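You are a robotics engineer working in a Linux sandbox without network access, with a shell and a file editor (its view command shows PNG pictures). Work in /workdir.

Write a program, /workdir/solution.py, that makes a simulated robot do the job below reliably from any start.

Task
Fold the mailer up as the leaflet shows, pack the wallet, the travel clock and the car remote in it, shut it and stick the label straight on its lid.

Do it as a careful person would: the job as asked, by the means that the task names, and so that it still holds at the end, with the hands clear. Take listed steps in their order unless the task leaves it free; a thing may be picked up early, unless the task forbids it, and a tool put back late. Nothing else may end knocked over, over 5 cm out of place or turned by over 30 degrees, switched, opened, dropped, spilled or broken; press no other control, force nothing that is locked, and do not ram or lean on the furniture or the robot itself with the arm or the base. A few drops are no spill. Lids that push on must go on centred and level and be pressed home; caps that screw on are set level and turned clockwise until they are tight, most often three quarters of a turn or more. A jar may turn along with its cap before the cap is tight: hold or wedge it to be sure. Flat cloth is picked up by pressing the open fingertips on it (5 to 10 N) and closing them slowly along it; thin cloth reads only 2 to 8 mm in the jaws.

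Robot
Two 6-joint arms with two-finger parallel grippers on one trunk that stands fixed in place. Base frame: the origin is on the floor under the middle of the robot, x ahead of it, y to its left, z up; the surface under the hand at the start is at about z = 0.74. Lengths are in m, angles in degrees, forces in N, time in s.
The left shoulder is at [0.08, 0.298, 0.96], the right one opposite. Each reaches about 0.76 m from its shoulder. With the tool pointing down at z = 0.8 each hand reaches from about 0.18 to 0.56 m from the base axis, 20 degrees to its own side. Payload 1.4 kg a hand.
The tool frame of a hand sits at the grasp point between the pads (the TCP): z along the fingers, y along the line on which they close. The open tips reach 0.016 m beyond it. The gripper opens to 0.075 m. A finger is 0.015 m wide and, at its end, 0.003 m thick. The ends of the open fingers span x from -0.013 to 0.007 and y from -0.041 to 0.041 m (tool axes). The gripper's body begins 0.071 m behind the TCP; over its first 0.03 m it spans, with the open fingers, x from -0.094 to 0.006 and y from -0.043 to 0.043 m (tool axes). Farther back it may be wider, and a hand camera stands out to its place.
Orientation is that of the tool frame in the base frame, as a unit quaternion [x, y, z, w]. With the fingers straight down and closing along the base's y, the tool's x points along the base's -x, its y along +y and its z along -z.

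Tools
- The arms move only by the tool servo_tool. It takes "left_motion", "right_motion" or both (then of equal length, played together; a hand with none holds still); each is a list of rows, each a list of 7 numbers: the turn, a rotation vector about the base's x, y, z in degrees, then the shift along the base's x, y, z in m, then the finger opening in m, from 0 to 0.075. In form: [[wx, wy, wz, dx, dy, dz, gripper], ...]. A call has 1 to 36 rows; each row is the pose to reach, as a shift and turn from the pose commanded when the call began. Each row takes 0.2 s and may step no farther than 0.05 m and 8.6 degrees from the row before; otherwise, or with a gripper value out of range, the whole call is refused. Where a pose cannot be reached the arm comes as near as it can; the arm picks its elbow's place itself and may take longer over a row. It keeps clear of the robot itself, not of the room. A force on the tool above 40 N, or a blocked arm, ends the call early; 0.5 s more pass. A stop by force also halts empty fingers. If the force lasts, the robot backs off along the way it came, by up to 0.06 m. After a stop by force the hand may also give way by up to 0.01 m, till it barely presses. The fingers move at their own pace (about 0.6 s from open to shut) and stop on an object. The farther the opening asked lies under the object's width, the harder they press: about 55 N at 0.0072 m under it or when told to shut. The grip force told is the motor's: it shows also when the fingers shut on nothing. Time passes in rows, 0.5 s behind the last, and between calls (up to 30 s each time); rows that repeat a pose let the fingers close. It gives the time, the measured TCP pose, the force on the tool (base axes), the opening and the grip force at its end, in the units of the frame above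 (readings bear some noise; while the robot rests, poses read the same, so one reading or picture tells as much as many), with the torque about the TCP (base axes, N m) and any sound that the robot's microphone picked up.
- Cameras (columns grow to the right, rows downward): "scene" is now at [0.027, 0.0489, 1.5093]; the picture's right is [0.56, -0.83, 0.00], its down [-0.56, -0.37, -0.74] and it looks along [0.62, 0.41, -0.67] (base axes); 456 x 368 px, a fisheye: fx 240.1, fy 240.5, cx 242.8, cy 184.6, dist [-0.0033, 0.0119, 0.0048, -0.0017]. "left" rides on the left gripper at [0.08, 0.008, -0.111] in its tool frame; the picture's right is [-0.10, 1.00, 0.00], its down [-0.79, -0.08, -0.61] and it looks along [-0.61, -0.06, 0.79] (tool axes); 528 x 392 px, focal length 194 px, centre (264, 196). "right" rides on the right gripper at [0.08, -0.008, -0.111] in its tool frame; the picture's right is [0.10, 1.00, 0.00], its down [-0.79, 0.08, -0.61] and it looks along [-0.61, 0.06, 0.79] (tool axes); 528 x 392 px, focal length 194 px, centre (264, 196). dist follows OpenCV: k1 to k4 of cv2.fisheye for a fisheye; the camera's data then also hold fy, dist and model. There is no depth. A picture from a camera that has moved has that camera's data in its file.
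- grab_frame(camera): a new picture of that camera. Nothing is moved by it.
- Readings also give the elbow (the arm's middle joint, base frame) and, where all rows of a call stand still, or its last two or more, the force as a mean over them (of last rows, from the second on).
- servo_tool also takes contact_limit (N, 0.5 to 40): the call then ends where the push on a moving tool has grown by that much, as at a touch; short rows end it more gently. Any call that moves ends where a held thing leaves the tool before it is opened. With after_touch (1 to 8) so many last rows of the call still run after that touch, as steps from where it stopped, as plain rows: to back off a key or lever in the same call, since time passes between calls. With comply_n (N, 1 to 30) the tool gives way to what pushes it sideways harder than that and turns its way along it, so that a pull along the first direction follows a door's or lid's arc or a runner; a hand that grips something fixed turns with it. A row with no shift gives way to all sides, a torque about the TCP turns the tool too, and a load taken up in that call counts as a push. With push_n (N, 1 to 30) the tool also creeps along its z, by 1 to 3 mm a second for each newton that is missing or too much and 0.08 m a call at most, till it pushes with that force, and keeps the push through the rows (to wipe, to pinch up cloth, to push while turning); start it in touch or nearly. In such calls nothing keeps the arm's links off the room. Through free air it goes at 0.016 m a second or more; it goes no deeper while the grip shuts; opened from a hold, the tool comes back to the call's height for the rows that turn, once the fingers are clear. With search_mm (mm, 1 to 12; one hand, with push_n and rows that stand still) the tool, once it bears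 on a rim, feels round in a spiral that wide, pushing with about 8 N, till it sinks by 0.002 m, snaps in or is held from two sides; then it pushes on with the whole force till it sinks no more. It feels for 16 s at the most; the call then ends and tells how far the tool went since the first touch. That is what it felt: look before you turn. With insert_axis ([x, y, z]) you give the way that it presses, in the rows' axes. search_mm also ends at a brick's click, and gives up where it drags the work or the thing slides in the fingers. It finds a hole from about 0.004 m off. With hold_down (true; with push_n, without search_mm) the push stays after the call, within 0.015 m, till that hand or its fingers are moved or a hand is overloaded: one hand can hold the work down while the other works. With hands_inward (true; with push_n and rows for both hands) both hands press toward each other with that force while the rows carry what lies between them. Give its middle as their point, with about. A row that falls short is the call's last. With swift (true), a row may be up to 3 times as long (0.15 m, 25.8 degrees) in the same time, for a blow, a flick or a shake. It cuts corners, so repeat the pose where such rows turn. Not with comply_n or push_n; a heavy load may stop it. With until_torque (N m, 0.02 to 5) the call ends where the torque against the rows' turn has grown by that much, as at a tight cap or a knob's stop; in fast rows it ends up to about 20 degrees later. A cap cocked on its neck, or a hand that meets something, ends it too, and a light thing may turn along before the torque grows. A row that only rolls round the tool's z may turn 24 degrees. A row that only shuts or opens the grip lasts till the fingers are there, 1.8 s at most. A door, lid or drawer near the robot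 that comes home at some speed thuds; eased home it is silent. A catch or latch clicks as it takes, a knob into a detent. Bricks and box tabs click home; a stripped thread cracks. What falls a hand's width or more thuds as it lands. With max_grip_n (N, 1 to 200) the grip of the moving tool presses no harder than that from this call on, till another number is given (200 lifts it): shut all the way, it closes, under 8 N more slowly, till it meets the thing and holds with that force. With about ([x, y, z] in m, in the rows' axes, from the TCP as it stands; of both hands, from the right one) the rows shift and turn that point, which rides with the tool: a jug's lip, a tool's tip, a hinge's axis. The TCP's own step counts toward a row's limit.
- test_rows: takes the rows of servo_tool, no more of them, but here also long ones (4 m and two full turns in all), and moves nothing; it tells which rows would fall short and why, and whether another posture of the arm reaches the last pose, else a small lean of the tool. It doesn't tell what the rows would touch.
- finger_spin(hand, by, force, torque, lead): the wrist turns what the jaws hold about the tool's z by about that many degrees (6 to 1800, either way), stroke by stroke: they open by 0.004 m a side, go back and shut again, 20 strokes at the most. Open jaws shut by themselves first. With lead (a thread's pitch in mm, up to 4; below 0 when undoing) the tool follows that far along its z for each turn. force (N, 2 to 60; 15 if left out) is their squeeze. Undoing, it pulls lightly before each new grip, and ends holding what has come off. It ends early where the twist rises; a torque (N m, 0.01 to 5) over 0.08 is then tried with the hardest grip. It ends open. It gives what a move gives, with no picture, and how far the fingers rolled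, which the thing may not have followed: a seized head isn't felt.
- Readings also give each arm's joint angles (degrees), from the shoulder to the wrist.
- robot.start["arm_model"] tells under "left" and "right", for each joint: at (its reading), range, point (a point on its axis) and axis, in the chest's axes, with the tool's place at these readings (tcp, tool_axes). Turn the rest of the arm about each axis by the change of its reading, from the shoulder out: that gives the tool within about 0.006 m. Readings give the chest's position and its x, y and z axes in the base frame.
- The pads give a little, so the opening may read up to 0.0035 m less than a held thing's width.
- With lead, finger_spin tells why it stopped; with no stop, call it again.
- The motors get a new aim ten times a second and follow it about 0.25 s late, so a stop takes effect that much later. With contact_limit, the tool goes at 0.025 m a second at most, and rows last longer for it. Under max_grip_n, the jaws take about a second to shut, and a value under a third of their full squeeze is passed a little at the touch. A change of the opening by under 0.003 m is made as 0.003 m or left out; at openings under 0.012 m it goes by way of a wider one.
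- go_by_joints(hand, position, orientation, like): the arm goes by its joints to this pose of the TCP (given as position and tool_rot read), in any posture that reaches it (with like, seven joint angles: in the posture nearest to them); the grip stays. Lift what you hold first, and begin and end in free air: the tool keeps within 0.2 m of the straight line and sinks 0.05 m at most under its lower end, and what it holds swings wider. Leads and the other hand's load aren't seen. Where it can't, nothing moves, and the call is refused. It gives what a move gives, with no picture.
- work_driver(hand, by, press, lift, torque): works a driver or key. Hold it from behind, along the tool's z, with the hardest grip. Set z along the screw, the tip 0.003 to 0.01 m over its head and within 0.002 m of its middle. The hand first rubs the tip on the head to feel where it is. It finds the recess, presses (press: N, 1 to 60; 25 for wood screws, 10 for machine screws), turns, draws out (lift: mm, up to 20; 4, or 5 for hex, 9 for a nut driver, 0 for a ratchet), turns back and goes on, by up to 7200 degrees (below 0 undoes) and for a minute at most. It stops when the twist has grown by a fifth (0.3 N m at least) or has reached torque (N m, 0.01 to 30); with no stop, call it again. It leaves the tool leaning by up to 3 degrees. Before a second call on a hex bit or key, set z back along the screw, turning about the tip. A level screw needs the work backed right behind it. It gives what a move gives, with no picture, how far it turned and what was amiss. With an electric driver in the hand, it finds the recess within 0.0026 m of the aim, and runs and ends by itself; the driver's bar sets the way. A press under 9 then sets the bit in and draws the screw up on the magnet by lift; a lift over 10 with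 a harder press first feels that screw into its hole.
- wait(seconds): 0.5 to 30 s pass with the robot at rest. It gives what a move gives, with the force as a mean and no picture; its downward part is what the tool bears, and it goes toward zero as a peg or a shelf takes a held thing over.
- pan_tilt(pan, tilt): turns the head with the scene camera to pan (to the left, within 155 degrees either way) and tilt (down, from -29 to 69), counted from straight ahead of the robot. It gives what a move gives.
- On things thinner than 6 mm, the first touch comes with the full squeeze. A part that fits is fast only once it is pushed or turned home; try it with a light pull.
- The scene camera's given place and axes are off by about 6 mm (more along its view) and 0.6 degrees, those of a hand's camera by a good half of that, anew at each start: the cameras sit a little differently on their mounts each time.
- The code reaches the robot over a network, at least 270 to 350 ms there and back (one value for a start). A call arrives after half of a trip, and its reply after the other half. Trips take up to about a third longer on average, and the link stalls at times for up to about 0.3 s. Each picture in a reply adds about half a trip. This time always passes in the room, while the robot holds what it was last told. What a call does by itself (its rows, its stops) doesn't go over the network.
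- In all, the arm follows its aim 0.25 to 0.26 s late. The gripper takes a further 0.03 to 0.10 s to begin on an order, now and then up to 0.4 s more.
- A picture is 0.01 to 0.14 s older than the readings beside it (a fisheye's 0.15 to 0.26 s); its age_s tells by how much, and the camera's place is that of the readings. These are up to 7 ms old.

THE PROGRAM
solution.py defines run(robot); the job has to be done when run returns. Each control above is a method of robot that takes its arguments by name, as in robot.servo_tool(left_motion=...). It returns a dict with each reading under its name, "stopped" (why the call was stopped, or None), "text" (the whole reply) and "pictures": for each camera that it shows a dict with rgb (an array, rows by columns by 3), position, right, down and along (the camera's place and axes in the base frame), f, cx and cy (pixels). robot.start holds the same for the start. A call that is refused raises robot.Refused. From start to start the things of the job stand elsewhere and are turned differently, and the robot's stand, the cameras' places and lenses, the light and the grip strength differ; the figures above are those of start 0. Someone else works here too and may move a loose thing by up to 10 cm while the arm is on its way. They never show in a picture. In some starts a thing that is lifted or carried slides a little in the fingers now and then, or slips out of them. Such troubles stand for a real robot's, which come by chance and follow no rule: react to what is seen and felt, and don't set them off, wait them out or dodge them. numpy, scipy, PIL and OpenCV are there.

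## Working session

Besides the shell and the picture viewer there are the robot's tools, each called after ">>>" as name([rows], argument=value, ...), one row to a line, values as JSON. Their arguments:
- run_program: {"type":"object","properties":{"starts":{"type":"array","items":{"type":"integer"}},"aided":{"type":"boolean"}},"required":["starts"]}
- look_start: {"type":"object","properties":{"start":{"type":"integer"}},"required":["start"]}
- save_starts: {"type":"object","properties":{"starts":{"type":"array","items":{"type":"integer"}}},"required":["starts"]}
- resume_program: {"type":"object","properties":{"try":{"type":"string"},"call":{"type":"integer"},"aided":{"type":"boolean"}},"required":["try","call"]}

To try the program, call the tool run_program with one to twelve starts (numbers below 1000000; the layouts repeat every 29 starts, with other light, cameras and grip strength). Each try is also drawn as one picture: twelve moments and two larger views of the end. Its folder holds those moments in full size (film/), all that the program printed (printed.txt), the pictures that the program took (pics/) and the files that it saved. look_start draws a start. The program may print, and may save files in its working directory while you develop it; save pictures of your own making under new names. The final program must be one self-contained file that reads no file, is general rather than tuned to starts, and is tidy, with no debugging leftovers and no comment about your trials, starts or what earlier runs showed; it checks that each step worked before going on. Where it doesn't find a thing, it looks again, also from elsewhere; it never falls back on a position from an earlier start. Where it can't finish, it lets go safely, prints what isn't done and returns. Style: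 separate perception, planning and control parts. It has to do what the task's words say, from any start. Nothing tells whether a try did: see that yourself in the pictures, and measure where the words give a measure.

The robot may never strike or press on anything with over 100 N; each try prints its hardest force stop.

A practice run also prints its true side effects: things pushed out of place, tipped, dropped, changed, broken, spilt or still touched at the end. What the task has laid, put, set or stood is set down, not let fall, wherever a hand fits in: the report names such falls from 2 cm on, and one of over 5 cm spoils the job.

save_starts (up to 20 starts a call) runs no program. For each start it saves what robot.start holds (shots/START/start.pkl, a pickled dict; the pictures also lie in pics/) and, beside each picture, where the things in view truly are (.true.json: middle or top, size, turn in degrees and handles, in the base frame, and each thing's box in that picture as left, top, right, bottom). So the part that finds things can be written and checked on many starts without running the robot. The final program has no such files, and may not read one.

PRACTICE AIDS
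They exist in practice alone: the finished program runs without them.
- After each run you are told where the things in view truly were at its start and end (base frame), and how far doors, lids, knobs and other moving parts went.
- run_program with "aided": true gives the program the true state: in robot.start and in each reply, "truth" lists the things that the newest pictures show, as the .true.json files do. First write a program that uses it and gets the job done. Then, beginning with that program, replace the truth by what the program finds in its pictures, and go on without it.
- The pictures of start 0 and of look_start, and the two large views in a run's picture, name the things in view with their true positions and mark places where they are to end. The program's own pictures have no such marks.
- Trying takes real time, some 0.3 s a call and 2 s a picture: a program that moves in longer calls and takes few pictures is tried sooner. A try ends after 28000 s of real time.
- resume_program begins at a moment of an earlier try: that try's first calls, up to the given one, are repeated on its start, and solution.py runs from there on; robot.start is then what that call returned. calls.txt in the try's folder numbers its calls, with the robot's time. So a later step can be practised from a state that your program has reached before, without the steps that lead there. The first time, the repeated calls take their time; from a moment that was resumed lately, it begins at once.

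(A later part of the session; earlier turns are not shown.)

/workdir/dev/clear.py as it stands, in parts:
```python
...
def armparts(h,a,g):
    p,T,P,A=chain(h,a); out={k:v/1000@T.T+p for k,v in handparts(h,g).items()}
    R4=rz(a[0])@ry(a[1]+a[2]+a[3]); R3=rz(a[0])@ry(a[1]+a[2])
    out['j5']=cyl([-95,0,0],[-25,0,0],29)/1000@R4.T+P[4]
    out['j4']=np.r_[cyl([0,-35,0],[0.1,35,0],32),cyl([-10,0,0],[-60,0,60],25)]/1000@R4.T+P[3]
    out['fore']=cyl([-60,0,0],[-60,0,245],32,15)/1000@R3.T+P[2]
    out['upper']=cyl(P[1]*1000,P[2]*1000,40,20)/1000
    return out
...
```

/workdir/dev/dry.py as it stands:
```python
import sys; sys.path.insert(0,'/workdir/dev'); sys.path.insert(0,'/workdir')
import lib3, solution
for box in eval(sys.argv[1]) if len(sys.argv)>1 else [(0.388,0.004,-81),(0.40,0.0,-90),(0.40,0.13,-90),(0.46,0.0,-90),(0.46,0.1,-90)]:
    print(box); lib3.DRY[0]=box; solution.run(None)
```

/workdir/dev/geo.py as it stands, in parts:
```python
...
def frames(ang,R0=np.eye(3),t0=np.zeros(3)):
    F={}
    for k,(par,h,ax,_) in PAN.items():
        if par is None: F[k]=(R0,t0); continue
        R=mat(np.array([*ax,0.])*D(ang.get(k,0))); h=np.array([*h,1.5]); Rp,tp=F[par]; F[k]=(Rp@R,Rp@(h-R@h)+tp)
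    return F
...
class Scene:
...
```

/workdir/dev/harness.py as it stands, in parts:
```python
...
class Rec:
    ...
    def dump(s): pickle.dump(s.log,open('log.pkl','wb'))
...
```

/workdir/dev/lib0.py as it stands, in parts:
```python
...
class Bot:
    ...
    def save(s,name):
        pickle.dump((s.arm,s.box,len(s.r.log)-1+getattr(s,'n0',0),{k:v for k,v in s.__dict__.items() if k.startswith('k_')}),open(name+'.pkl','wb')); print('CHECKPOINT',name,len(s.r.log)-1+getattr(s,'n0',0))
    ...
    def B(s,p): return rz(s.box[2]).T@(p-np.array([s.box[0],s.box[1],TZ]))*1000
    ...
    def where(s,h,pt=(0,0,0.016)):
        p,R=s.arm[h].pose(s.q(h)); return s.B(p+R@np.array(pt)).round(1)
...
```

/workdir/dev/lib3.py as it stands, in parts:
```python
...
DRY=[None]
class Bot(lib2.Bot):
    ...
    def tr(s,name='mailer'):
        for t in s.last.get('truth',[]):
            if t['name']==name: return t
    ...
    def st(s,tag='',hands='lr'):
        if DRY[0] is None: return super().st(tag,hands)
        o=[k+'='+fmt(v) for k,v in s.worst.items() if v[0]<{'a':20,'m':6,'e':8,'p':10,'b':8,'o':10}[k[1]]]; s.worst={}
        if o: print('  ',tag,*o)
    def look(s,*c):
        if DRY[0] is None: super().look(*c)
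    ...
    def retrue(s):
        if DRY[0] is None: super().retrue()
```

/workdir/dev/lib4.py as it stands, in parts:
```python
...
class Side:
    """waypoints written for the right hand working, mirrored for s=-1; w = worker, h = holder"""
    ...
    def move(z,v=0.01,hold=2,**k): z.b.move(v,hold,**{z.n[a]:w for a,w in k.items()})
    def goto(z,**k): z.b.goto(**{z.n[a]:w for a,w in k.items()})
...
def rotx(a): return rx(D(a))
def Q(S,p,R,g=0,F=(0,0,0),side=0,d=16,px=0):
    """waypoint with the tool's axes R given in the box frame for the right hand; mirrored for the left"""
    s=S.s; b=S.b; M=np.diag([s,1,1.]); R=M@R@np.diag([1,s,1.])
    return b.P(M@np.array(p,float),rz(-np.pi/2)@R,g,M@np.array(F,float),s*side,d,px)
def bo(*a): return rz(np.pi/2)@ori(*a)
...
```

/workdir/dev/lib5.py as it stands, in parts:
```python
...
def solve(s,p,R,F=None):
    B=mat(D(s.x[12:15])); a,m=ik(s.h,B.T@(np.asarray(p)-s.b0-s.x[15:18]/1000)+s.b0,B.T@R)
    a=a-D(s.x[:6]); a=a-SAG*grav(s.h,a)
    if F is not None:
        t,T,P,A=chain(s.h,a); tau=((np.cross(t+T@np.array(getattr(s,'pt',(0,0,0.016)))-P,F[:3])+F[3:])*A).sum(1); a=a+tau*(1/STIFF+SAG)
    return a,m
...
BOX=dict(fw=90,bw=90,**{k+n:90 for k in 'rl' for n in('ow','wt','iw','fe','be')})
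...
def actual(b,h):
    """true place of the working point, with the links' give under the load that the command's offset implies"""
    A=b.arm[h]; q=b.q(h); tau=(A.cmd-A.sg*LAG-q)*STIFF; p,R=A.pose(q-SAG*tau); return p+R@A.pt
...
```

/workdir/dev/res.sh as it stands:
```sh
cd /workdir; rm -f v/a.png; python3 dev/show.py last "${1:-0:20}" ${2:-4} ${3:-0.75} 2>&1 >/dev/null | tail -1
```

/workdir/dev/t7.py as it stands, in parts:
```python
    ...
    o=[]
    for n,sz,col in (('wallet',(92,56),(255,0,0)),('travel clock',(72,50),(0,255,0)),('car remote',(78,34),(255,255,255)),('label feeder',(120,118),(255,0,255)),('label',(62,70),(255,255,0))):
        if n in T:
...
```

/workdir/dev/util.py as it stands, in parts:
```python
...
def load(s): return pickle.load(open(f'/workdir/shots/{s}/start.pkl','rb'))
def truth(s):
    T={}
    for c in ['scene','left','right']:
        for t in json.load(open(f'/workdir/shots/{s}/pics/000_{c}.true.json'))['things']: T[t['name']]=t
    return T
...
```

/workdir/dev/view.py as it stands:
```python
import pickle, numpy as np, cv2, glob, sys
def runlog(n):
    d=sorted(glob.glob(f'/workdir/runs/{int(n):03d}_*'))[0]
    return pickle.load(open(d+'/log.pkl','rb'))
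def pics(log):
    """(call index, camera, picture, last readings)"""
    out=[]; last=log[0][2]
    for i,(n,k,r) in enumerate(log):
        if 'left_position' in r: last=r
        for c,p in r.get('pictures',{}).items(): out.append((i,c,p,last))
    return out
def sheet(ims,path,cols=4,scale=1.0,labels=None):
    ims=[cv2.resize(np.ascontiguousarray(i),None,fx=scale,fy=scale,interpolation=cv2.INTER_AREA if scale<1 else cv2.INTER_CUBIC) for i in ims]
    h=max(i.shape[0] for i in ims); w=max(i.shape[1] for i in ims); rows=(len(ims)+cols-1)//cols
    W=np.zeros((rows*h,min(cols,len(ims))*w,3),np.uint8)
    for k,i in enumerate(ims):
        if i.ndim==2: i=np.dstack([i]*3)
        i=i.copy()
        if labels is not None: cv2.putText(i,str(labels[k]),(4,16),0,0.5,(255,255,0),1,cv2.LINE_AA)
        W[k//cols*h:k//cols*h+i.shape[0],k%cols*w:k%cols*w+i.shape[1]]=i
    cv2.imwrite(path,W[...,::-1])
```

```bash
cd /workdir; for r in 079 083 085 088 090; do d=$(ls -d runs/${r}_*); echo "=== $d"; cat $d/solution.py; done; cat dev/t19.py; cat dev/show.py
```

```text
=== runs/079_start11
import sys; sys.path.insert(0,'/workdir/dev')
from lib5 import *
def run(robot):
    b=Bot(robot); b.load('/workdir/runs/071_start11/V.pkl'); b.n0=234; R,L=Side(b,1),Side(b,-1); reanchor(b); b.arm['left'].g=0.018
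    try:
        b.move(l=[heel(L,95,85,20)],r=[fpin(R,0)]); b.move(0.02,l=[heel(L,95,170,20,y=-60)]); b.goto(l=L.P([220,0,200],10,30,0)); dropfront(R); b.retrue(); b.st('free',''); b.save('box')
        b.exp=BOX; b.skip=('tf',)
        b.goto(r=R.P([200,-20,240],0,45,45)); holdtuck(L)
        foldwing(R); b.look('r','scene'); b.save('wingR')
        droptuck(L); b.retrue(); b.goto(l=L.P([210,50,220],0,50,45,head=-25)); holdtuck(R); foldwing(L); b.look('l'); b.save('wings')
    finally: b.r.dump()
=== runs/083_start11
import sys; sys.path.insert(0,'/workdir/dev')
from lib5 import *
def run(robot):
    b=Bot(robot); b.load('/workdir/runs/079_start11/wings.pkl'); R,L=Side(b,1),Side(b,-1); S=R
    def go(tag,*way,v=0.008,hold=2):
        S.move(v,w=list(way),hold=hold)
        if DRY[0]: b.st(tag)
        else:
            A=b.ang(); t=b.tr(); print(tag,[round(A.get(k,-1)) for k in('l','tf','rlw','llw')],b.where('right',b.arm['right'].pt).round(),np.round(b.last['right_contact_force']),b.last['right_width'],(b.B(np.array(t['centre'])).round(),t['tilt']) if t else '',b.last.get('heard',''))
    try:
        b.goto(l=L.P([230,-40,200],10,40,30,head=-20))
        L.goto(w=wpin(L,25,up=90,aw=83)); L.move(w=[wpin(L,25,aw=83)],hold=0); L.move(w=[wpin(L,0,aw=83)],hold=4); L.move(w=[wpin(L,0,2)])
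        go('t70',*[tpin(S,0,6,a=a) for a in range(0,71,5)])
        go('back',*[tpin(S,0,0,a=a) for a in range(65,44,-5)],tpin(S,30,a=45),hold=2); go('out',tpin(S,30,a=45,up=55),v=0.02); b.save('tuck')
        b.exp=dict(BOX,rlw=86,llw=76,tf=38); b.skip=('tf','llw')
        go('over',tpin(S,75,a=20,up=55),vpush(S,0,38,0,off=25),v=0.02); b.exp=None
        go('b60',*[vpush(S,0,a) for a in range(40,61,5)])
        go('b90',*[vpush(S,0,a) for a in range(65,91,5)])
        go('b125',*[vpush(S,0,a) for a in range(95,126,5)]); b.look('l'); b.save('b125')
        go('V',*[vhold(S,0,125,dg=d,n=I(d,[0,10],[0,7])) for d in (30,25,20,15,10,5,0,-4)],hold=3); b.look('l'); b.save('V')
        L.move(w=[wpin(L,0,aw=83)],hold=0); L.move(w=[wpin(L,25,aw=83)],hold=3); L.move(0.02,w=[wpin(L,25,up=90,aw=83)],hold=0);  b.goto(l=L.P([230,-40,200],10,40,30,head=-20))
        go('p20',*[vhold(S,p,dg=-4) for p in range(5,21,5)])
        go('p40',*[vhold(S,p,dg=-4) for p in range(25,41,5)])
        go('p60',*[vhold(S,p,dg=-4) for p in range(45,61,5)]); b.look('l'); b.save('in')
    finally: b.r.dump()
=== runs/085_start11
import sys; sys.path.insert(0,'/workdir/dev')
from lib5 import *
def run(robot):
    b=Bot(robot); b.load('/workdir/runs/083_start11/tuck.pkl'); R,L=Side(b,1),Side(b,-1); S=R
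    def go(tag,*way,v=0.008,hold=2,ax=None):
        S.move(v,w=list(way),hold=hold); F=np.zeros(3)
        if ax: F=trim(b,'right',way[-1],ax)
        if DRY[0]: b.st(tag)
        else:
            A=b.ang(); t=b.tr(); print(tag,[round(A.get(k,-1)) for k in('l','tf','rlw','llw')],b.B(way[-1][0]+way[-1][1]@way[-1][4]).round(),b.B(actual(b,'right')).round(),F.round(1),b.last['right_width'],b.B(np.array(t['centre'])).round() if t else '',b.last.get('heard',''))
        return F
    try:
        go('over',tpin(S,75,a=20,up=55),vpush(S,0,15,0,off=20,r=85),vpush(S,0,38,0,off=15),v=0.02)
        go('b125',*[vpush(S,0,a) for a in range(40,141,5)])
        go('off',*[vpush(S,0,a,0) for a in range(130,79,-10)],vpush(S,0,80,0,off=8,r=34))
        go('b115',*[vpush(S,0,a,I(a,[80,120],[0,0.5]),r=34) for a in range(80,116,5)],ax=(1,2))
        go('V',*[vhold(S,0,dg=d,n=I(d,[0,10],[0,2.5])) for d in (36,28,20,15,10,5,0)],hold=3); b.look('l'); b.save('V')
        L.move(w=[wpin(L,0,aw=83)],hold=0); L.move(w=[wpin(L,25,aw=83)],hold=3); L.move(0.02,w=[wpin(L,25,up=90,aw=83)],hold=0);  b.goto(l=L.P([230,-40,200],10,40,30,head=-20))
        go('p40',*[vhold(S,p) for p in range(5,41,5)])
        F=go('p70',*[vhold(S,p) for p in range(45,71,5)],ax=(2,)); b.look('l'); b.save('in'); f=-F[2]
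        go('let',lidpush(S,70,20,38,f),lidpush(S,70,10,48,f),lidpush(S,70,0,60,f),hold=3)
        go('p90',*[lidpush(S,p,f=f) for p in range(75,91,5)])
        go('f12',lidpush(S,90,f=12)); go('f20',lidpush(S,90,f=20))
        go('up',lidpush(S,90,f=0),vtip(S,(-14,130),0,60,side=-1)); b.look('l'); b.save('shut')
    finally: b.r.dump()
=== runs/088_start11
import sys; sys.path.insert(0,'/workdir/dev')
from lib5 import *
def run(robot):
    b=Bot(robot); b.load('/workdir/runs/085_start11/shut.pkl'); R,L=Side(b,1),Side(b,-1); S=R
    def rep(tag):
        if DRY[0]: return b.st(tag)
        t=b.tr('label'); print(tag,b.B(actual(b,'right')).round(1),b.last['right_width'],np.round(b.last['right_contact_force']),(b.B(np.array(t['centre'])).round(),t['yaw'],t['tilt'],t['size'],t['foot_top_z']) if t else '',b.last.get('heard',''))
    try:
        b.k_box=b.box.copy(); b.box=np.array([0.376,-0.354,D(-106)])
        b.goto(r=lpin(S,44,0,70,fw=42)); b.goto(l=L.P([290,-20,130],0,50,0,75)); S.move(w=[lpin(S,44,3,3,fw=42)]); S.move(w=[lpin(S,44,fw=42)]); rep('at'); b.look('r')
        S.move(w=[lpin(S,0,fw=42)],hold=4); rep('shut'); b.look('r','l'); b.save('pin')
        S.move(0.003,w=[lpin(S,0,0,12,fw=42)]); rep('12'); b.look('r')
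        S.move(0.005,w=[lpin(S,0,0,40,fw=42)]); rep('40'); b.look('r','l'); b.save('up')
    finally: b.r.dump()
=== runs/090_start11
import sys; sys.path.insert(0,'/workdir/dev')
from lib5 import *
def run(robot):
    b=Bot(robot); b.load('/workdir/runs/089_start11/up.pkl'); R,L=Side(b,1),Side(b,-1); S=R
    def rep(tag):
        if DRY[0]: return b.st(tag)
        t=b.tr('label'); m=b.tr('mailer lid'); print(tag,b.B(actual(b,'right')).round(1),b.last['right_width'],np.round(b.last['right_contact_force']),(b.B(np.array(t['centre'])).round(),t['yaw'],t['tilt'],t['foot_top_z']) if t else '',b.B(np.array(m['centre'])).round() if m else '',b.last.get('heard',''))
    try:
        b.box=np.array([0.406,0.033,D(-91)])
        T=lambda y,z,g=0,fw=58,side=0: Q(S,[0,y,z],rz(D(3))@bo(fw,0,90),g,side=side,d=0)
        H=lambda x,y,z,f=0: L.P([x,y,z],0,35,0,0,(0,0,-f))
        b.goto(l=H(150,20,160)); b.goto(r=T(-15,160)); S.move(w=[T(-13,120)]); rep('over'); b.look('l')
        S.move(0.003,w=[T(-13,106)]); rep('touch')
        S.move(0.003,w=[T(-18,96),T(-22,86),T(-23,80)]); rep('down'); b.look('l','r')
        L.move(w=[H(10,22,100),H(10,22,75),H(10,22,75,8)]); rep('held'); b.look('r'); b.save('held')
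        S.move(w=[T(-23,80,8,side=1)],hold=4); rep('open'); b.look('r')
        S.move(0.003,w=[T(-30,79,8,side=1)]); rep('7'); b.look('r')
        S.move(0.003,w=[T(-45,79,8,side=1)]); rep('22'); b.look('r')
        S.move(w=[T(-70,100,8,side=1)]); rep('out'); b.look('r'); b.save('out')
    finally: b.r.dump()
from lib5 import *
from t18 import score
BX=[(0.41,0.035,-90)]
def clr(f):
    b=Bot(None); b.box=np.array([0.41,0.035,D(-90)]); S=Side(b,-1); w=f(S); a,m=ik('left',w[0],w[1]); P=geo.armparts('left',a,w[2]); Sx=geo.Scene(BX[0]); o={}
    F=frames(BOX)
    for k in ('fw','bw','l','tf','llw','liw','riw'):
        R,t=F[k]; best=(99,'')
        for n,p in P.items():
            if n=='upper': continue
            Q_=((p-Sx.c)@Sx.M*1000-t)@R; nn,c=geo.EDG[k]; ins=(Q_[:,:2]@nn.T-c).max(1)<0
            if ins.any():
                d=Q_[ins,2]-3; d=d[d>-25]
                if len(d): best=min(best,(d.min(),n))
        o[k]=best
    return ' '.join(k+'='+fmt(v) for k,v in o.items() if v[0]<15)
print('jaws along x')
for fw in (20,25,30,35,40):
    for z in (10,16):
        print(fw,z,clr(lambda S:Q(S,[30,0,z],bo(fw,0,0),54,d=0)))
print('jaws along y')
for fw in (0,10,18):
  for ln in (0,20,40):
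    for z in (20,35):
        print(fw,ln,z,clr(lambda S:Q(S,[20,0,z],rotx(fw)@bo(0,ln,90),58,d=0)))
import sys,glob; sys.path.insert(0,'/workdir/dev')
from view import *
n=sys.argv[1]
if n=='last': n=sorted(glob.glob('/workdir/runs/*'))[-1].split('/')[-1].split('_')[0]
P=pics(runlog(n)); P=[p for p in P if p[0]>0]
sel=eval('P['+sys.argv[2]+']') if len(sys.argv)>2 and ':' in sys.argv[2] else ([p for p in P if p[0] in eval('['+sys.argv[2]+']')] if len(sys.argv)>2 else P)
print(len(P),[(p[0],p[1][0]) for p in sel])
cols=int(sys.argv[3]) if len(sys.argv)>3 else 4; sc=float(sys.argv[4]) if len(sys.argv)>4 else 0.75
def prep(c,im):
    if c=='scene': return cv2.resize(im[20:236,83:373],(528,392),interpolation=cv2.INTER_CUBIC)
    return im[::-1,::-1]
sheet([prep(p[1],p[2]['rgb']) for p in sel],'/workdir/v/a.png',cols,sc,[f'{p[0]}{p[1][0]}' for p in sel])
```

View /workdir/start0/pics/000_scene.png

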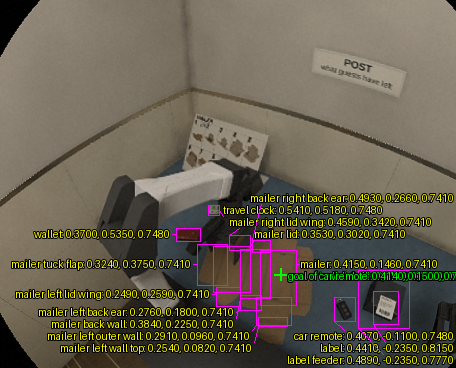

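```bash
cd /workdir; cat > solution.py <<'EOF'
import sys; sys.path.insert(0,'/workdir/dev')
from lib5 import *
def run(robot):
    b=Bot(robot); b.load('/workdir/runs/079_start11/box.pkl'); R,L=Side(b,1),Side(b,-1)
    def rep(tag,name,h):
        if DRY[0]: return b.st(tag)
        t=b.tr(name); m=b.tr(); print(tag,b.B(actual(b,h)).round(),b.last[h+'_width'],np.round(b.last[h+'_contact_force']),(b.B(np.array(t['centre'])).round(),round(t['yaw']-np.degrees(b.box[2])),t['tilt']) if t else '',(b.B(np.array(m['centre'])).round(),m['tilt']) if m else '',b.last.get('heard',''))
    def pack(S,name,at,w,Rg,Rp,x,y,z):
        h={'r':'right','l':'left'}[S.n['w']]; box=b.box.copy()
        def G(yaw,g,up): return b.P([0,-0*up,5.5+up],rz(-np.pi/2)@Rg,g)
        best=None
        for k in (0,180):
            b.box=np.array([at[0],at[1],D(at[2]+k)]); m=min(b.arm[h].solve(*G(0,0,u)[:2])[1] for u in (0,110))
            if best is None or m>best[0]: best=(m,b.box.copy())
        b.box=best[1]; b.exp=None; S.goto(w=G(0,75,110)); S.move(w=[G(0,75,0)]); S.move(w=[G(0,w-4,0)],hold=4); S.move(0.02,w=[G(0,w-4,110)]); b.box=box; rep('got',name,h)
        P=lambda up,g: b.P(np.array([x,y,z])+up*np.array([0,-0.12,1]),rz(-np.pi/2)@Rp,g)
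        b.exp=BOX; S.goto(w=P(110,w-4)); rep('over',name,h); b.look(S.n['w'])
        for u in (20,10,0): S.move(0.006,w=[P(u,w-4)]); rep('u%d'%u,name,h)
        S.move(w=[P(0,w+5)],hold=3); rep('let',name,h); S.move(w=[P(110,w+5)]); rep('out',name,h); b.look(S.n['w'])
        S.goto(w=S.P([260,-60,200],10,20,0,40)); b.retrue()
    try:
        b.goto(r=R.P([260,-60,200],10,20,0,40))
        pack(R,'car remote',(0.535,-0.195,34-90),34,bo(31,0,0),bo(31,0,0),38,3,8)
        pack(L,'travel clock',(0.325,0.33,50-90),50,bo(31,0,0),bo(31,0,0),-32,3,10)
        pack(L,'wallet',(0.401,0.49,153),56,bo(0,0,-90),rotx(16)@bo(0,0,-90),-32,14,34)
        b.save('packed')
    finally: b.r.dump()
EOF
python3 dev/dry.py "[(0.412,0.03,-90)]"; python3 - <<'EOF'
import sys; sys.path.insert(0,'/workdir/dev')
from util import *
T=truth(11)
for k in ('wallet','travel clock','car remote','label','label feeder','mailer'): print(T[k])
print(T.keys())
print(load(11)['arm_model']['left'])
EOF
```

```text
(0.412, 0.03, -90)
   over rb=0:f+/l
   u20 rb=1:f-/l
   u10 rb=0:f+/l
   u0 rb=0:f+/l
   let rb=0:f+/l
   out rb=0:f+/l
   got rb=0:f+/tf
   over lb=3:f-/tf
   u20 lb=1:f+/l
   u10 lb=0:f+/l
   u0 lb=0:f+/l
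   let lb=0:f+/l
   out lb=0:f+/l
   got lb=0:f-/tf
   over lb=0:f+/tf
   u20 lb=1:j5/tf
   u10 lb=0:j5/tf
   u0 lb=0:j5/tf
   let lb=0:f+/l
   out lb=0:j5/tf
{'name': 'wallet', 'centre': [0.401, 0.49, 0.748], 'size': [0.092, 0.056, 0.016], 'yaw': 153.0, 'tilt': 0, 'foot_top_z': [0.74, 0.756]}
{'name': 'travel clock', 'centre': [0.325, 0.33, 0.748], 'size': [0.072, 0.05, 0.016], 'yaw': 50.0, 'tilt': 0, 'foot_top_z': [0.74, 0.756]}
{'name': 'car remote', 'centre': [0.535, -0.195, 0.748], 'size': [0.078, 0.034, 0.016], 'yaw': 34.0, 'tilt': 0, 'foot_top_z': [0.74, 0.756], 'box': [354, 217, 370, 234]}
{'name': 'label', 'centre': [0.376, -0.354, 0.815], 'size': [0.062, 0.07, 0.0], 'yaw': -106.0, 'tilt': 0, 'foot_top_z': [0.815, 0.816], 'box': [285, 167, 341, 209]}
{'name': 'label feeder', 'centre': [0.422, -0.367, 0.777], 'size': [0.12, 0.118, 0.075], 'yaw': -106.0, 'tilt': 0, 'foot_top_z': [0.74, 0.815], 'box': [256, 159, 344, 239]}
{'name': 'mailer', 'centre': [0.388, 0.004, 0.741], 'size': [0.196, 0.098, 0.003], 'yaw': -81.0, 'tilt': 0, 'foot_top_z': [0.74, 0.743], 'box': [421, 149, 528, 201]}
dict_keys(['mailer', 'wallet', 'mailer inside', 'travel clock', 'car remote', 'label', 'mailer left inner wall', 'mailer left wall top', 'mailer left outer wall', 'label feeder', 'mailer left back ear', 'mailer left front ear', 'mailer left lid wing', 'mailer back wall', 'mailer front wall', 'mailer lid'])
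{'at': [12.15, 18.79, 0.0, 88.28, 73.15, 89.68, 12.16], 'range': [[-148.0, 173.0], [-88.0, 118.0], [0.0, 0.0], [2.0, 175.0], [-88.0, 88.0], [2.0, 178.0], [-118.0, 118.0]], 'point': [[0.06, 0.3, -0.0409], [0.0795, 0.2958, 0.0], [0.0795, 0.2958, 0.0], [0.1627, 0.2779, 0.2499], [0.4088, 0.2249, 0.2354], [0.4472, 0.2167, 0.1613], [0.4084, 0.2248, 0.1261]], 'axis': [[0.0, 0.0, -1.0], [0.2104, 0.9776, 0.0], [0.0, 0.0, 0.0], [0.2104, 0.9776, 0.0], [0.2104, 0.9776, 0.0], [0.9776, -0.2104, -0.0037], [0.0048, 0.0048, 1.0]], 'slides': [False, False, False, False, False, False, False], 'tcp': [0.3638, 0.2242, -0.0047], 'tool_axes': [[-1.0, -0.0002, 0.0048], [-0.0002, 1.0, -0.0047], [-0.0048, -0.0048, -1.0]]}
```

```bash
cd /workdir/dev; cat > t19.py <<'EOF'
from lib5 import *
from scipy.optimize import minimize
import sys
F=frames(BOX)
def clr(box,f,s=-1,full=False):
    b=Bot(None); b.box=np.array([*box[:2],D(box[2])]); S=Side(b,s); h='left' if s<0 else 'right'; w=f(S); a,m=ik(h,w[0],w[1]); P=geo.armparts(h,a,w[2]); Sx=geo.Scene(box); o={}
    for k in ('fw','bw','l','tf','llw','rlw','liw','riw'):
        R,t=F[k]; best=(99,'')
        for n,p in P.items():
            if n=='upper': continue
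            Q_=((p-Sx.c)@Sx.M*1000-t)@R; nn,c=geo.EDG[k]; e=(Q_[:,:2]@nn.T-c).max(1); d=Q_[:,2]-3 if k[1:]!='iw' else -Q_[:,2]
            d=np.where(d<-30,-d,d); dd=np.where(e>0,np.hypot(e,np.maximum(d,0)),np.maximum(d,e)); best=min(best,(dd.min(),n))
        o[k]=best
    o['m']=(np.degrees(m),'')
    return ' '.join(k+'='+fmt(v) for k,v in o.items() if v[0]<15) if full else min(v[0] for v in o.values())
if __name__=='__main__':
  for box in [(0.41,0.035,-90),(0.41,0.15,-90)]:
    print(box)
    for yaw in (90,-90):
      for ln in (0,20,35,50):
        best=(-99,)
        for fw in (0,5,10,15,20,25):
          for y in (0,4,8,12):
            for x in (20,35):
              f=lambda S:Q(S,[x,y,37],rotx(fw)@bo(0,ln,yaw),62,d=0); best=max(best,(clr(box,f),fw,y,x))
        _,fw,y,x=best; print(yaw,ln,best,clr(box,lambda S:Q(S,[x,y,37],rotx(fw)@bo(0,ln,yaw),62,d=0),full=True))
  for fw in (35,42,48):
    for y in (10,16,22): print(fw,y,clr((0.41,0.035,-90),lambda S:Q(S,[32,y,18],bo(fw,0,0),58,d=0),full=True))
EOF
time python3 t19.py
```

```text
(0.41, 0.035, -90)
90 0 (np.float64(-1.7561348523036275), 15, 8, 20) fw=-2:f- bw=7:f+ l=3:f+ tf=-2:j5 rlw=12:f+
90 20 (np.float64(-2.5447956742197517), 15, 8, 20) fw=-3:f- bw=6:f+ l=1:f+ tf=2:j5
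90 35 (np.float64(-5.480192477385071), 15, 12, 35) fw=-5:f- bw=1:f+ l=-5:f+ tf=-5:j5 llw=0:f+ liw=9:f-
90 50 (np.float64(-7.233180081499061), 5, 0, 35) fw=-7:f- bw=0:f+ l=-4:f+ tf=5:f+ llw=-4:f+ liw=-3:f-
-90 0 (np.float64(-3.202354726501187), 20, 12, 35) fw=-3:f+ bw=4:f- l=6:f- tf=4:j5 llw=6:f- liw=7:f+ m=-2:
-90 20 (np.float64(-7.145956956348584), 5, 0, 35) fw=-3:f+ bw=4:f- l=-3:f- tf=-4:j5 llw=-4:f- liw=-7:f+ m=7:
-90 35 (np.float64(-14.023105084374947), 20, 0, 35) fw=-14:f+ bw=10:f- l=10:f- llw=4:f- liw=-12:f- m=11:
-90 50 (np.float64(-17.582801441087582), 0, 0, 35) fw=-5:f+ bw=-5:f- l=-7:f- llw=-6:f- liw=-18:rail m=13:
(0.41, 0.15, -90)
90 0 (np.float64(-3.2023547265010732), 20, 12, 35) fw=-3:f- bw=4:f+ l=6:f+ tf=2:j5
90 20 (np.float64(-4.426564285471798), 20, 12, 35) fw=-4:f- bw=3:f+ l=4:f+ tf=3:j5
90 35 (np.float64(-7.305010861499227), 15, 4, 35) fw=-7:f- bw=9:f+ l=2:f+ tf=-4:j5 llw=4:f+ liw=9:f-
90 50 (np.float64(-7.2331800814991745), 5, 0, 20) fw=-7:f- bw=0:f+ l=-5:f+ tf=5:f+ llw=2:f+ liw=6:f-
-90 0 (np.float64(-3.2023547265010732), 20, 12, 35) fw=-3:f+ bw=4:f- l=6:f- tf=-1:j5 llw=6:f- liw=7:f+
-90 20 (np.float64(-6.774990441430788), 5, 0, 20) fw=-5:f+ bw=3:f- l=-4:f- tf=6:j5 llw=-5:f- liw=-7:f+
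-90 35 (np.float64(-14.023105084374947), 20, 0, 35) fw=-14:f+ bw=10:f- l=10:f- llw=4:f- liw=-12:f-
-90 50 (np.float64(-17.582801441087696), 0, 0, 35) fw=-5:f+ bw=-5:f- l=-7:f- llw=-6:f- liw=-18:rail
35 10 fw=6:f- l=-1:f+ llw=1:f+ liw=4:f+
35 16 fw=12:f+ l=-7:f+ tf=13:j5 llw=1:f+ liw=4:f+
35 22 l=-13:f+ tf=7:j5 llw=1:f+ liw=4:f+
42 10 fw=-1:f+ l=12:f+ llw=12:f+ liw=5:f+
42 16 fw=2:rail l=6:f+ llw=6:f+ liw=4:f+
42 22 fw=7:rail l=0:f+ llw=1:f+ liw=4:f+
48 10 fw=-6:rail liw=4:f+
48 16 fw=-3:rail liw=4:f+
48 22 fw=-2:rail l=12:f+ llw=13:f+ liw=5:f+
real	0m4.494s
user	0m4.558s
sys	0m0.091s
```

```bash
cd /workdir/dev; cat > t21.py <<'EOF'
from t19 import *
for box in [(0.41,0.035,-90),(0.39,0.18,-90)]:
    print(box)
    for yaw in (90,-90):
      for ln in (0,15,25):
       for z in (44,52):
        best=(-99,)
        for fw in (10,15,20,25,30):
          for y in (0,4,8,12):
              f=lambda S:Q(S,[-3,y,z],rotx(fw)@bo(0,ln,yaw),62,d=0); best=max(best,(round(clr(box,f),1),fw,y))
        _,fw,y=best; print(yaw,ln,z,fw,y,clr(box,lambda S:Q(S,[-3,y,z],rotx(fw)@bo(0,ln,yaw),62,d=0),full=True))
for fw in (38,42,45):
  for z in (18,23):
    for y in (12,16,20): print(fw,z,y,clr((0.41,0.035,-90),lambda S:Q(S,[28,y,z],bo(fw,0,0),56,d=0),full=True))
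EOF
time python3 t21.py
```

```text
(0.41, 0.035, -90)
90 0 44 15 8 fw=2:f- bw=7:f+ l=3:f+ tf=13:j5 rlw=3:f+
90 0 52 20 12 fw=6:f- bw=4:f+ l=5:f+ rlw=6:f+
90 15 44 15 8 fw=1:f- bw=6:f+ l=2:f+ tf=6:j5 rlw=13:f+
90 15 52 20 12 fw=4:f- bw=3:f+ l=4:f+
90 25 44 15 8 fw=0:f- bw=6:f+ l=0:f+ tf=8:j5
90 25 52 20 12 fw=2:f- bw=3:f+ l=3:f+
-90 0 44 15 8 fw=2:f+ bw=7:f- l=3:f- tf=-6:j5 llw=3:f- m=-7:
-90 0 52 15 12 fw=10:f+ bw=3:f- l=-1:f- tf=-7:j5 llw=-1:f- m=-6:
-90 15 44 15 0 fw=-6:f+ bw=14:f- l=5:f- tf=-4:j5 llw=4:f- liw=2:f+ m=-1:
-90 15 52 20 8 fw=-2:f+ bw=7:f- l=3:f- tf=3:j5 llw=1:f- liw=6:f+ m=-1:
-90 25 44 10 0 fw=-10:f+ bw=5:f- l=-2:f- tf=-12:j5 llw=-2:f- liw=-12:f+ m=2:
-90 25 52 15 4 fw=-7:f+ bw=9:f- l=-2:f- tf=-7:j5 llw=-5:f- liw=-9:f+ m=2:
(0.39, 0.18, -90)
90 0 44 20 12 fw=0:f- bw=4:f+ l=6:f+ tf=4:j5 rlw=6:f+
90 0 52 20 12 fw=6:f- bw=4:f+ l=5:f+ tf=7:j5 rlw=6:f+
90 15 44 20 12 fw=-0:f- bw=3:f+ l=4:f+ tf=6:j5
90 15 52 20 12 fw=4:f- bw=3:f+ l=4:f+ tf=11:j5
90 25 44 20 12 fw=-2:f- bw=3:f+ l=3:f+ tf=3:j5
90 25 52 20 12 fw=2:f- bw=3:f+ l=3:f+ tf=9:j5
-90 0 44 20 12 fw=0:f+ bw=4:f- l=6:f- tf=-1:j5 llw=6:f- m=13:
-90 0 52 20 8 fw=2:f+ bw=8:f- l=9:f- tf=3:j5 llw=10:f- m=13:
-90 15 44 20 12 fw=-6:f+ bw=3:f- l=-1:f- tf=-7:j5 llw=-3:f- liw=-1:f+
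-90 15 52 20 8 fw=-2:f+ bw=7:f- l=3:f- tf=-3:j5 llw=1:f- liw=6:f+
-90 25 44 10 0 fw=-10:f+ bw=5:f- l=-2:f- tf=1:j5 llw=-2:f- liw=-12:f+
-90 25 52 10 0 fw=-4:f+ bw=10:f- l=-2:f- tf=1:j5 llw=-3:f- liw=-6:f+
38 18 12 fw=5:f+ l=3:f- llw=7:f+ liw=9:f+
38 18 16 fw=8:rail l=-1:f+ llw=6:f+ liw=9:f+
38 18 20 fw=11:rail l=-5:f+ llw=6:f+ liw=9:f+
38 23 12 fw=6:f+ l=3:f+ llw=7:f+ liw=9:f+
38 23 16 fw=10:f+ l=-1:f+ llw=6:f+ liw=10:f+
38 23 20 fw=13:f+ l=-5:f+ llw=6:f+ liw=10:f+
42 18 12 fw=1:rail l=10:f+ llw=12:f+ liw=9:f+
42 18 16 fw=2:rail l=6:f+ llw=9:f+ liw=9:f+
42 18 20 fw=6:rail l=2:f+ llw=6:f+ liw=9:f+
42 23 12 fw=1:f+ l=10:f+ llw=12:f+ liw=10:f+
42 23 16 fw=5:f+ l=6:f+ llw=9:f+ liw=9:f+
42 23 20 fw=9:rail l=2:f- llw=6:f+ liw=9:f+
45 18 12 fw=-3:rail liw=10:f+
45 18 16 fw=-0:rail l=12:f+ llw=14:f+ liw=10:f+
45 18 20 fw=2:rail l=8:f+ llw=10:f+ liw=9:f+
45 23 12 fw=-1:f+ liw=10:f+
45 23 16 fw=2:rail l=12:f+ llw=14:f+ liw=9:f+
45 23 20 fw=4:rail l=8:f+ llw=10:f+ liw=9:f+
real	0m3.085s
user	0m2.979s
sys	0m0.106s
```

```bash
cd /workdir; cat > solution.py <<'EOF'
import sys; sys.path.insert(0,'/workdir/dev')
from lib5 import *
def run(robot):
    b=Bot(robot); b.load('/workdir/runs/079_start11/box.pkl'); R,L=Side(b,1),Side(b,-1)
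    def rep(tag,name,h):
        if DRY[0]: return b.st(tag)
        t=b.tr(name); m=b.tr(); print(tag,b.B(actual(b,h)).round(),b.last[h+'_width'],np.round(b.last[h+'_contact_force']),(b.B(np.array(t['centre'])).round(),round(t['yaw']-np.degrees(b.box[2])),t['tilt']) if t else '',(b.B(np.array(m['centre'])).round(),m['tilt']) if m else '',b.last.get('heard',''))
    def pack(S,name,at,w,Rg,off,Rp,x,y,z):
        h={'r':'right','l':'left'}[S.n['w']]; box=b.box.copy()
        def G(g,up): return b.P([*off,5.5+up],rz(-np.pi/2)@Rg,g)
        best=None
        for k in (0,180):
            b.box=np.array([at[0],at[1],D(at[2]+k)]); m=min(b.arm[h].solve(*G(0,u)[:2])[1] for u in (0,110))
            if best is None or m>best[0]: best=(m,b.box.copy())
        b.box=best[1]; b.exp=None; S.goto(w=G(75,110)); b.look(S.n['w']); S.move(w=[G(75,0)]); S.move(w=[G(w-4,0)],hold=4); S.move(0.02,w=[G(w-4,110)]); b.box=box; rep('got',name,h)
        P=lambda up,g,back=0: b.P(np.array([x,y-back,z])+up*np.array([0,-0.1,1]),rz(-np.pi/2)@Rp,g)
        b.exp=BOX; S.goto(w=P(110,w-4,70)); S.move(0.02,w=[P(90,w-4)]); b.st('over',''); b.look(S.n['w'])
        for u in (12,0): S.move(0.006,w=[P(u,w-4)]); rep('u%d'%u,name,h)
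        S.move(w=[P(0,w+5)],hold=3); rep('let',name,h); S.move(w=[P(90,w+5)]); rep('out',name,h); b.look(S.n['w'])
        S.move(0.03,w=[P(110,w+5,70)]); S.goto(w=S.P([260,-60,200],10,20,0,40)); b.retrue()
    try:
        b.goto(r=R.P([260,-60,200],10,20,0,40))
        pack(R,'car remote',(0.535,-0.195,34-90),34,bo(41,0,0),(0,14),bo(41,0,0),38,15,21)
        pack(L,'travel clock',(0.325,0.33,50-90),50,bo(35,0,0),(0,12),bo(41,0,0),-28,15,21)
        pack(L,'wallet',(0.401,0.49,153),56,bo(0,0,90),(28,0),rotx(18)@bo(0,-15,90),0,10,48)
        b.save('packed')
    finally: b.r.dump()
EOF
python3 dev/dry.py "[(0.412,0.03,-90)]"
```

```text
(0.412, 0.03, -90)
   over rb=0:f+/rlw
   u12 rb=7:f+/l
   u0 rb=5:f-/fw
   let rb=5:f-/fw
   out rb=6:f+/l
   u12 lb=7:f-/l
   u0 lb=5:f+/fw
   let lb=5:f+/fw
   out lb=6:f-/l
UNREACHABLE left [0.336 0.034 0.913] [ -37.501    3.201  124.235   29.838    1.695 -124.071]Traceback (most recent call last):
  File "/workdir/dev/dry.py", line 4, in <module>
    print(box); lib3.DRY[0]=box; solution.run(None)
                                 ~~~~~~~~~~~~^^^^^^
  File "/workdir/solution.py", line 25, in run
    pack(L,'wallet',(0.401,0.49,153),56,bo(0,0,90),(28,0),rotx(18)@bo(0,-15,90),0,10,48)
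    ~~~~^^^^^^^^^^^^^^^^^^^^^^^^^^^^^^^^^^^^^^^^^^^^^^^^^^^^^^^^^^^^^^^^^^^^^^^^^^^^^^^^
  File "/workdir/solution.py", line 17, in pack
    b.exp=BOX; S.goto(w=P(110,w-4,70)); S.move(0.02,w=[P(90,w-4)]); b.st('over',''); b.look(S.n['w'])
                                        ~~~~~~^^^^^^^^^^^^^^^^^^^^
  File "/workdir/dev/lib4.py", line 9, in move
    def move(z,v=0.01,hold=2,**k): z.b.move(v,hold,**{z.n[a]:w for a,w in k.items()})
                                   ~~~~~~~~^^^^^^^^^^^^^^^^^^^^^^^^^^^^^^^^^^^^^^^^^^
  File "/workdir/dev/lib2.py", line 25, in move
    s.play({{'l':'left','r':'right'}[h]:s.lpath({'l':'left','r':'right'}[h],w,v) for h,w in k.items()},hold)
                                        ~~~~~~~^^^^^^^^^^^^^^^^^^^^^^^^^^^^^^^^^
  File "/workdir/dev/lib5.py", line 17, in lpath
    if m<0: raise RuntimeError('UNREACHABLE %s %s %s'%(h,p,np.degrees(a).round()))
            ^^^^^^^^^^^^^^^^^^^^^^^^^^^^^^^^^^^^^^^^^^^^^^^^^^^^^^^^^^^^^^^^^^^^^^
RuntimeError: UNREACHABLE left [0.408 0.034 0.893] [ -35.    7.  122.   29.    2. -122.]
```

```bash
cd /workdir; sed -i 's/bo(0,0,90),(28,0),rotx(18)@bo(0,-15,90)/bo(0,0,-90),(28,0),rotx(18)@bo(0,-15,-90)/' solution.py; python3 dev/dry.py "[(0.412,0.03,-90)]"
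```

```text
(0.412, 0.03, -90)
   over rb=0:f+/rlw
   u12 rb=7:f+/l
   u0 rb=5:f-/fw
   let rb=5:f-/fw
   out rb=6:f+/l
   u12 lb=7:f-/l
   u0 lb=5:f+/fw
   let lb=5:f+/fw
   out lb=6:f-/l
   over lb=7:f+/tf
   u0 lb=6:f-/fw
   let lb=3:f-/fw
   out lb=5:f+/l
```

>>> resume_program(try="079", call=240, aided=true)

```text
refused: try: one of 079_start11, 080_start11, 081_start11, 082_start11, 083_start11, 084_start11, 085_start11, 086_start11, 087_start11, 088_start11, 089_start11, 090_start11
```

>>> resume_program(try="079_start11", call=240, aided=true)

```text
start 11: the program crashed; ended at 722 s after 33 calls; force stops 1, the hardest at 40 N; side effects: none; picture: runs/091_start11/film.png
truly, at the start (base frame, m): mailer middle [0.388, 0.004, 0.741], turned -81.0 degrees; wallet middle [0.401, 0.49, 0.748], turned 153.0 degrees; mailer inside top [0.392, 0.005, 0.743], turned -81.0 degrees; travel clock middle [0.325, 0.33, 0.748], turned 50.0 degrees; car remote middle [0.535, -0.195, 0.748], turned 34.0 degrees; label middle [0.376, -0.354, 0.815], turned -106.0 degrees; mailer left inner wall middle [0.355, 0.213, 0.741], turned to -0.0 degrees (shut 90.0, open 0.0); mailer left wall top middle [0.361, 0.175, 0.741], turned to -0.0 degrees (shut 90.0, open 0.0); mailer left outer wall middle [0.367, 0.137, 0.741], turned to -0.0 degrees (shut 90.0, open 0.0); label feeder middle [0.422, -0.367, 0.777], turned -106.0 degrees; mailer left back ear middle [0.451, 0.133, 0.741], turned to 0.0 degrees (shut 90.0, open 0.0); mailer left front ear middle [0.288, 0.107, 0.741], turned to -0.0 degrees (shut 90.0, open 0.0); mailer left lid wing middle [0.534, 0.142, 0.741], turned to 0.0 degrees (shut 90.0, open 0.0); mailer back wall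 middle [0.471, 0.018, 0.741], turned to -0.0 degrees (shut 90.0, open 0.0); mailer front wall middle [0.305, -0.009, 0.741], turned to 0.0 degrees (shut 90.0, open 0.0); mailer lid middle [0.553, 0.031, 0.741], turned to -0.0 degrees (shut 90.0, open 0.0)
truly, at the end (base frame, m): mailer middle [0.331, 0.134, 0.741], turned -121.0 degrees; wallet middle [0.401, 0.49, 0.748], turned 153.0 degrees; mailer inside top [0.334, 0.132, 0.743], turned -121.0 degrees; travel clock middle [0.344, 0.16, 0.751], turned -30.0 degrees; car remote middle [0.555, -0.182, 0.748], turned 29.0 degrees; label middle [0.376, -0.354, 0.815], turned -106.0 degrees; mailer left lid wing middle [0.429, 0.207, 0.859], turned to -0.4 degrees (shut 90.0, open 0.0); mailer left wall top middle [0.38, 0.216, 0.812], turned to 93.1 degrees (shut 90.0, open 0.0); label feeder middle [0.422, -0.367, 0.777], turned -106.0 degrees; mailer left outer wall middle [0.381, 0.219, 0.777], turned to 89.6 degrees (shut 90.0, open 0.0); mailer left inner wall middle [0.378, 0.213, 0.778], turned to 86.3 degrees (shut 90.0, open 0.0); mailer right lid wing middle [0.313, 0.013, 0.859], turned to -0.6 degrees (shut 90.0, open 0.0); mailer tuck flap middle [0.369, 0.112, 0.939], turned to 1.3 degrees (shut 90.0, open 0.0); mailer leaflet middle [0.633, 0.542, 0.873], turned -88.0 degrees; mailer lid middle [0.371, 0.11, 0.86], turned to 1.0 degrees (shut 90.0, open 0.0); mailer front wall middle [0.289, 0.159, 0.777], turned to 90.0 degrees (shut 90.0, open 0.0)
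truly, parts that move: mailer left inner wall turns from 90 (shut) to 0 (open) degrees: -0 at the start, -0 to 86.3 on the way, 86.3 at the end; mailer left wall top turns from 90 (shut) to 0 (open) degrees: -0 at the start, -0 to 93.4 on the way, 93.1 at the end; mailer left outer wall turns from 90 (shut) to 0 (open) degrees: -0 at the start, -0 to 89.6 on the way, 89.6 at the end; mailer left back ear turns from 90 (shut) to 0 (open) degrees: 0 at the start, 0 to 89.4 on the way, 89.4 at the end; mailer left front ear turns from 90 (shut) to 0 (open) degrees: -0 at the start, -0 to 89.4 on the way, 89.4 at the end; mailer left lid wing turns from 90 (shut) to 0 (open) degrees: 0 at the start, -0.4 to 0 on the way, -0.4 at the end; mailer back wall turns from 90 (shut) to 0 (open) degrees: -0 at the start, -0 to 91.1 on the way, 90.6 at the end; mailer front wall turns from 90 (shut) to 0 (open) degrees: 0 at the start, 0 to 90.1 on the way, 90 at the end
, 140.,   8.]), 119, 0) (array([-104.,  -80.,    1.]), 0) 
got [-175. -106.  115.] 0.0496 [-1.  0. -1.] (array([-166., -108.,  119.]), 172, 0) (array([0., 0., 1.]), 0) 
over bw=91 fw=90 lbe=89 liw=86 low=90 lwt=93 rwt=91 [0 0 1] 0 0
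u12 [-27.  10.  30.] 0.0496 [-0.  0.  0.] (array([-28.,  -3.,  33.]), 91, 5) (array([0., 0., 1.]), 0) 
u0 [-27.  10.  18.] 0.0496 [ 0. -0.  1.] (array([-28.,  -3.,  21.]), 91, 5) (array([0., 0., 1.]), 0) 
let [-26.  10.  18.] 0.0546 [1. 0. 0.] (array([-29.,  -2.,  11.]), 91, 0) (array([0., 0., 1.]), 0) 
out [-28.   5. 111.] 0.0546 [ 0.  0. -1.] (array([-29.,  -2.,  11.]), 91, 0) (array([0., 0., 1.]), 0) 
UNREACHABLE left [0.414 0.394 0.955] [18.234 38.695 59.898 91.734 19.856 54.2  ]
NOTE left hand out of reach, approached as far as the arm can row 7 (row 7: joint 4 at its end (1 is at the shoulder); short by 0.01 m and 2.0 degrees)
Traceback (most recent call last):
  File "solution.py", line 24, in run
    pack(L,'travel clock',(0.325,0.33,50-90),50,bo(35,0,0),(0,12),bo(41,0,0),-28,15,21)
    ~~~~^^^^^^^^^^^^^^^^^^^^^^^^^^^^^^^^^^^^^^^^^^^^^^^^^^^^^^^^^^^^^^^^^^^^^^^^^^^^^^^
  File "solution.py", line 20, in pack
    S.move(0.03,w=[P(110,w+5,70)]); S.goto(w=S.P([260,-60,200],10,20,0,40)); b.retrue()
                                    ~~~~~~^^^^^^^^^^^^^^^^^^^^^^^^^^^^^^^^^
  File "/workdir/dev/lib4.py", line 10, in goto
    def goto(z,**k): z.b.goto(**{z.n[a]:w for a,w in k.items()})
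                     ~~~~~~~~^^^^^^^^^^^^^^^^^^^^^^^^^^^^^^^^^^^
  File "/workdir/dev/lib2.py", line 23, in goto
    s.play({{'l':'left','r':'right'}[h]:s.jpath({'l':'left','r':'right'}[h],*w[:3]) for h,w in k.items()},1)
    ~~~~~~^^^^^^^^^^^^^^^^^^^^^^^^^^^^^^^^^^^^^^^^^^^^^^^^^^^^^^^^^^^^^^^^^^^^^^^^^^^^^^^^^^^^^^^^^^^^^^^^^^
  File "/workdir/dev/lib3.py", line 23, in play
    if DRY[0] is None: return super().play(paths,hold,**kw)
                              ~~~~~~~~~~~~^^^^^^^^^^^^^^^^^
  File "/workdir/dev/lib1.py", line 15, in play
    return super().play(out,hold,**kw)
           ~~~~~~~~~~~~^^^^^^^^^^^^^^^
  File "/workdir/dev/lib0.py", line 70, in play
    if 'out of reach' in k: raise RuntimeError(k)
                            ^^^^^^^^^^^^^^^^^^^^^
RuntimeError: left hand out of reach, approached as far as the arm can
```

```bash
cd /workdir; head -14 runs/091_start11/printed.txt; sh dev/res.sh 0:9 3 0.8
```

```text
STOP stopped in row 6 (right hand): the held thing left the tool;
got [218. 132. 116.] 0.0294 [ 2.  1. -1.] (array([212., 140.,   8.]), 119, 0) (array([0., 0., 1.]), 0) 
over bw=91 fw=90 lfe=89 low=90 lwt=93 riw=88 row=90 rwt=91 [-95 -75   1] -36 0
NOTE the right forearm leant on something, up to 8 N 
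u12 [23. 30. 65.] 0.0294 [-2. -2.  8.] (array([212., 140.,   8.]), 119, 0) (array([-102.,  -77.,    9.]), 9) 
NOTE the right forearm leant on something, up to 7 N 
u0 [18. 40. 65.] 0.0294 [-2. -3.  7.] (array([212., 140.,   8.]), 119, 0) (array([-105.,  -78.,   12.]), 12) 
NOTE the right forearm leant on something, up to 7 N 
let [18. 40. 65.] 0.0386 [-2. -4.  7.] (array([212., 140.,   8.]), 119, 0) (array([-105.,  -78.,   12.]), 12) 
NOTE the right forearm leant on something, up to 8 N 
out [ 38.   6. 112.] 0.0386 [ 0.  0. -1.] (array([212., 140.,   8.]), 119, 0) (array([-104.,  -80.,    1.]), 0) 
got [-175. -106.  115.] 0.0496 [-1.  0. -1.] (array([-166., -108.,  119.]), 172, 0) (array([0., 0., 1.]), 0) 
over bw=91 fw=90 lbe=89 liw=86 low=90 lwt=93 rwt=91 [0 0 1] 0 0
u12 [-27.  10.  30.] 0.0496 [-0.  0.  0.] (array([-28.,  -3.,  33.]), 91, 5) (array([0., 0., 1.]), 0) 
```

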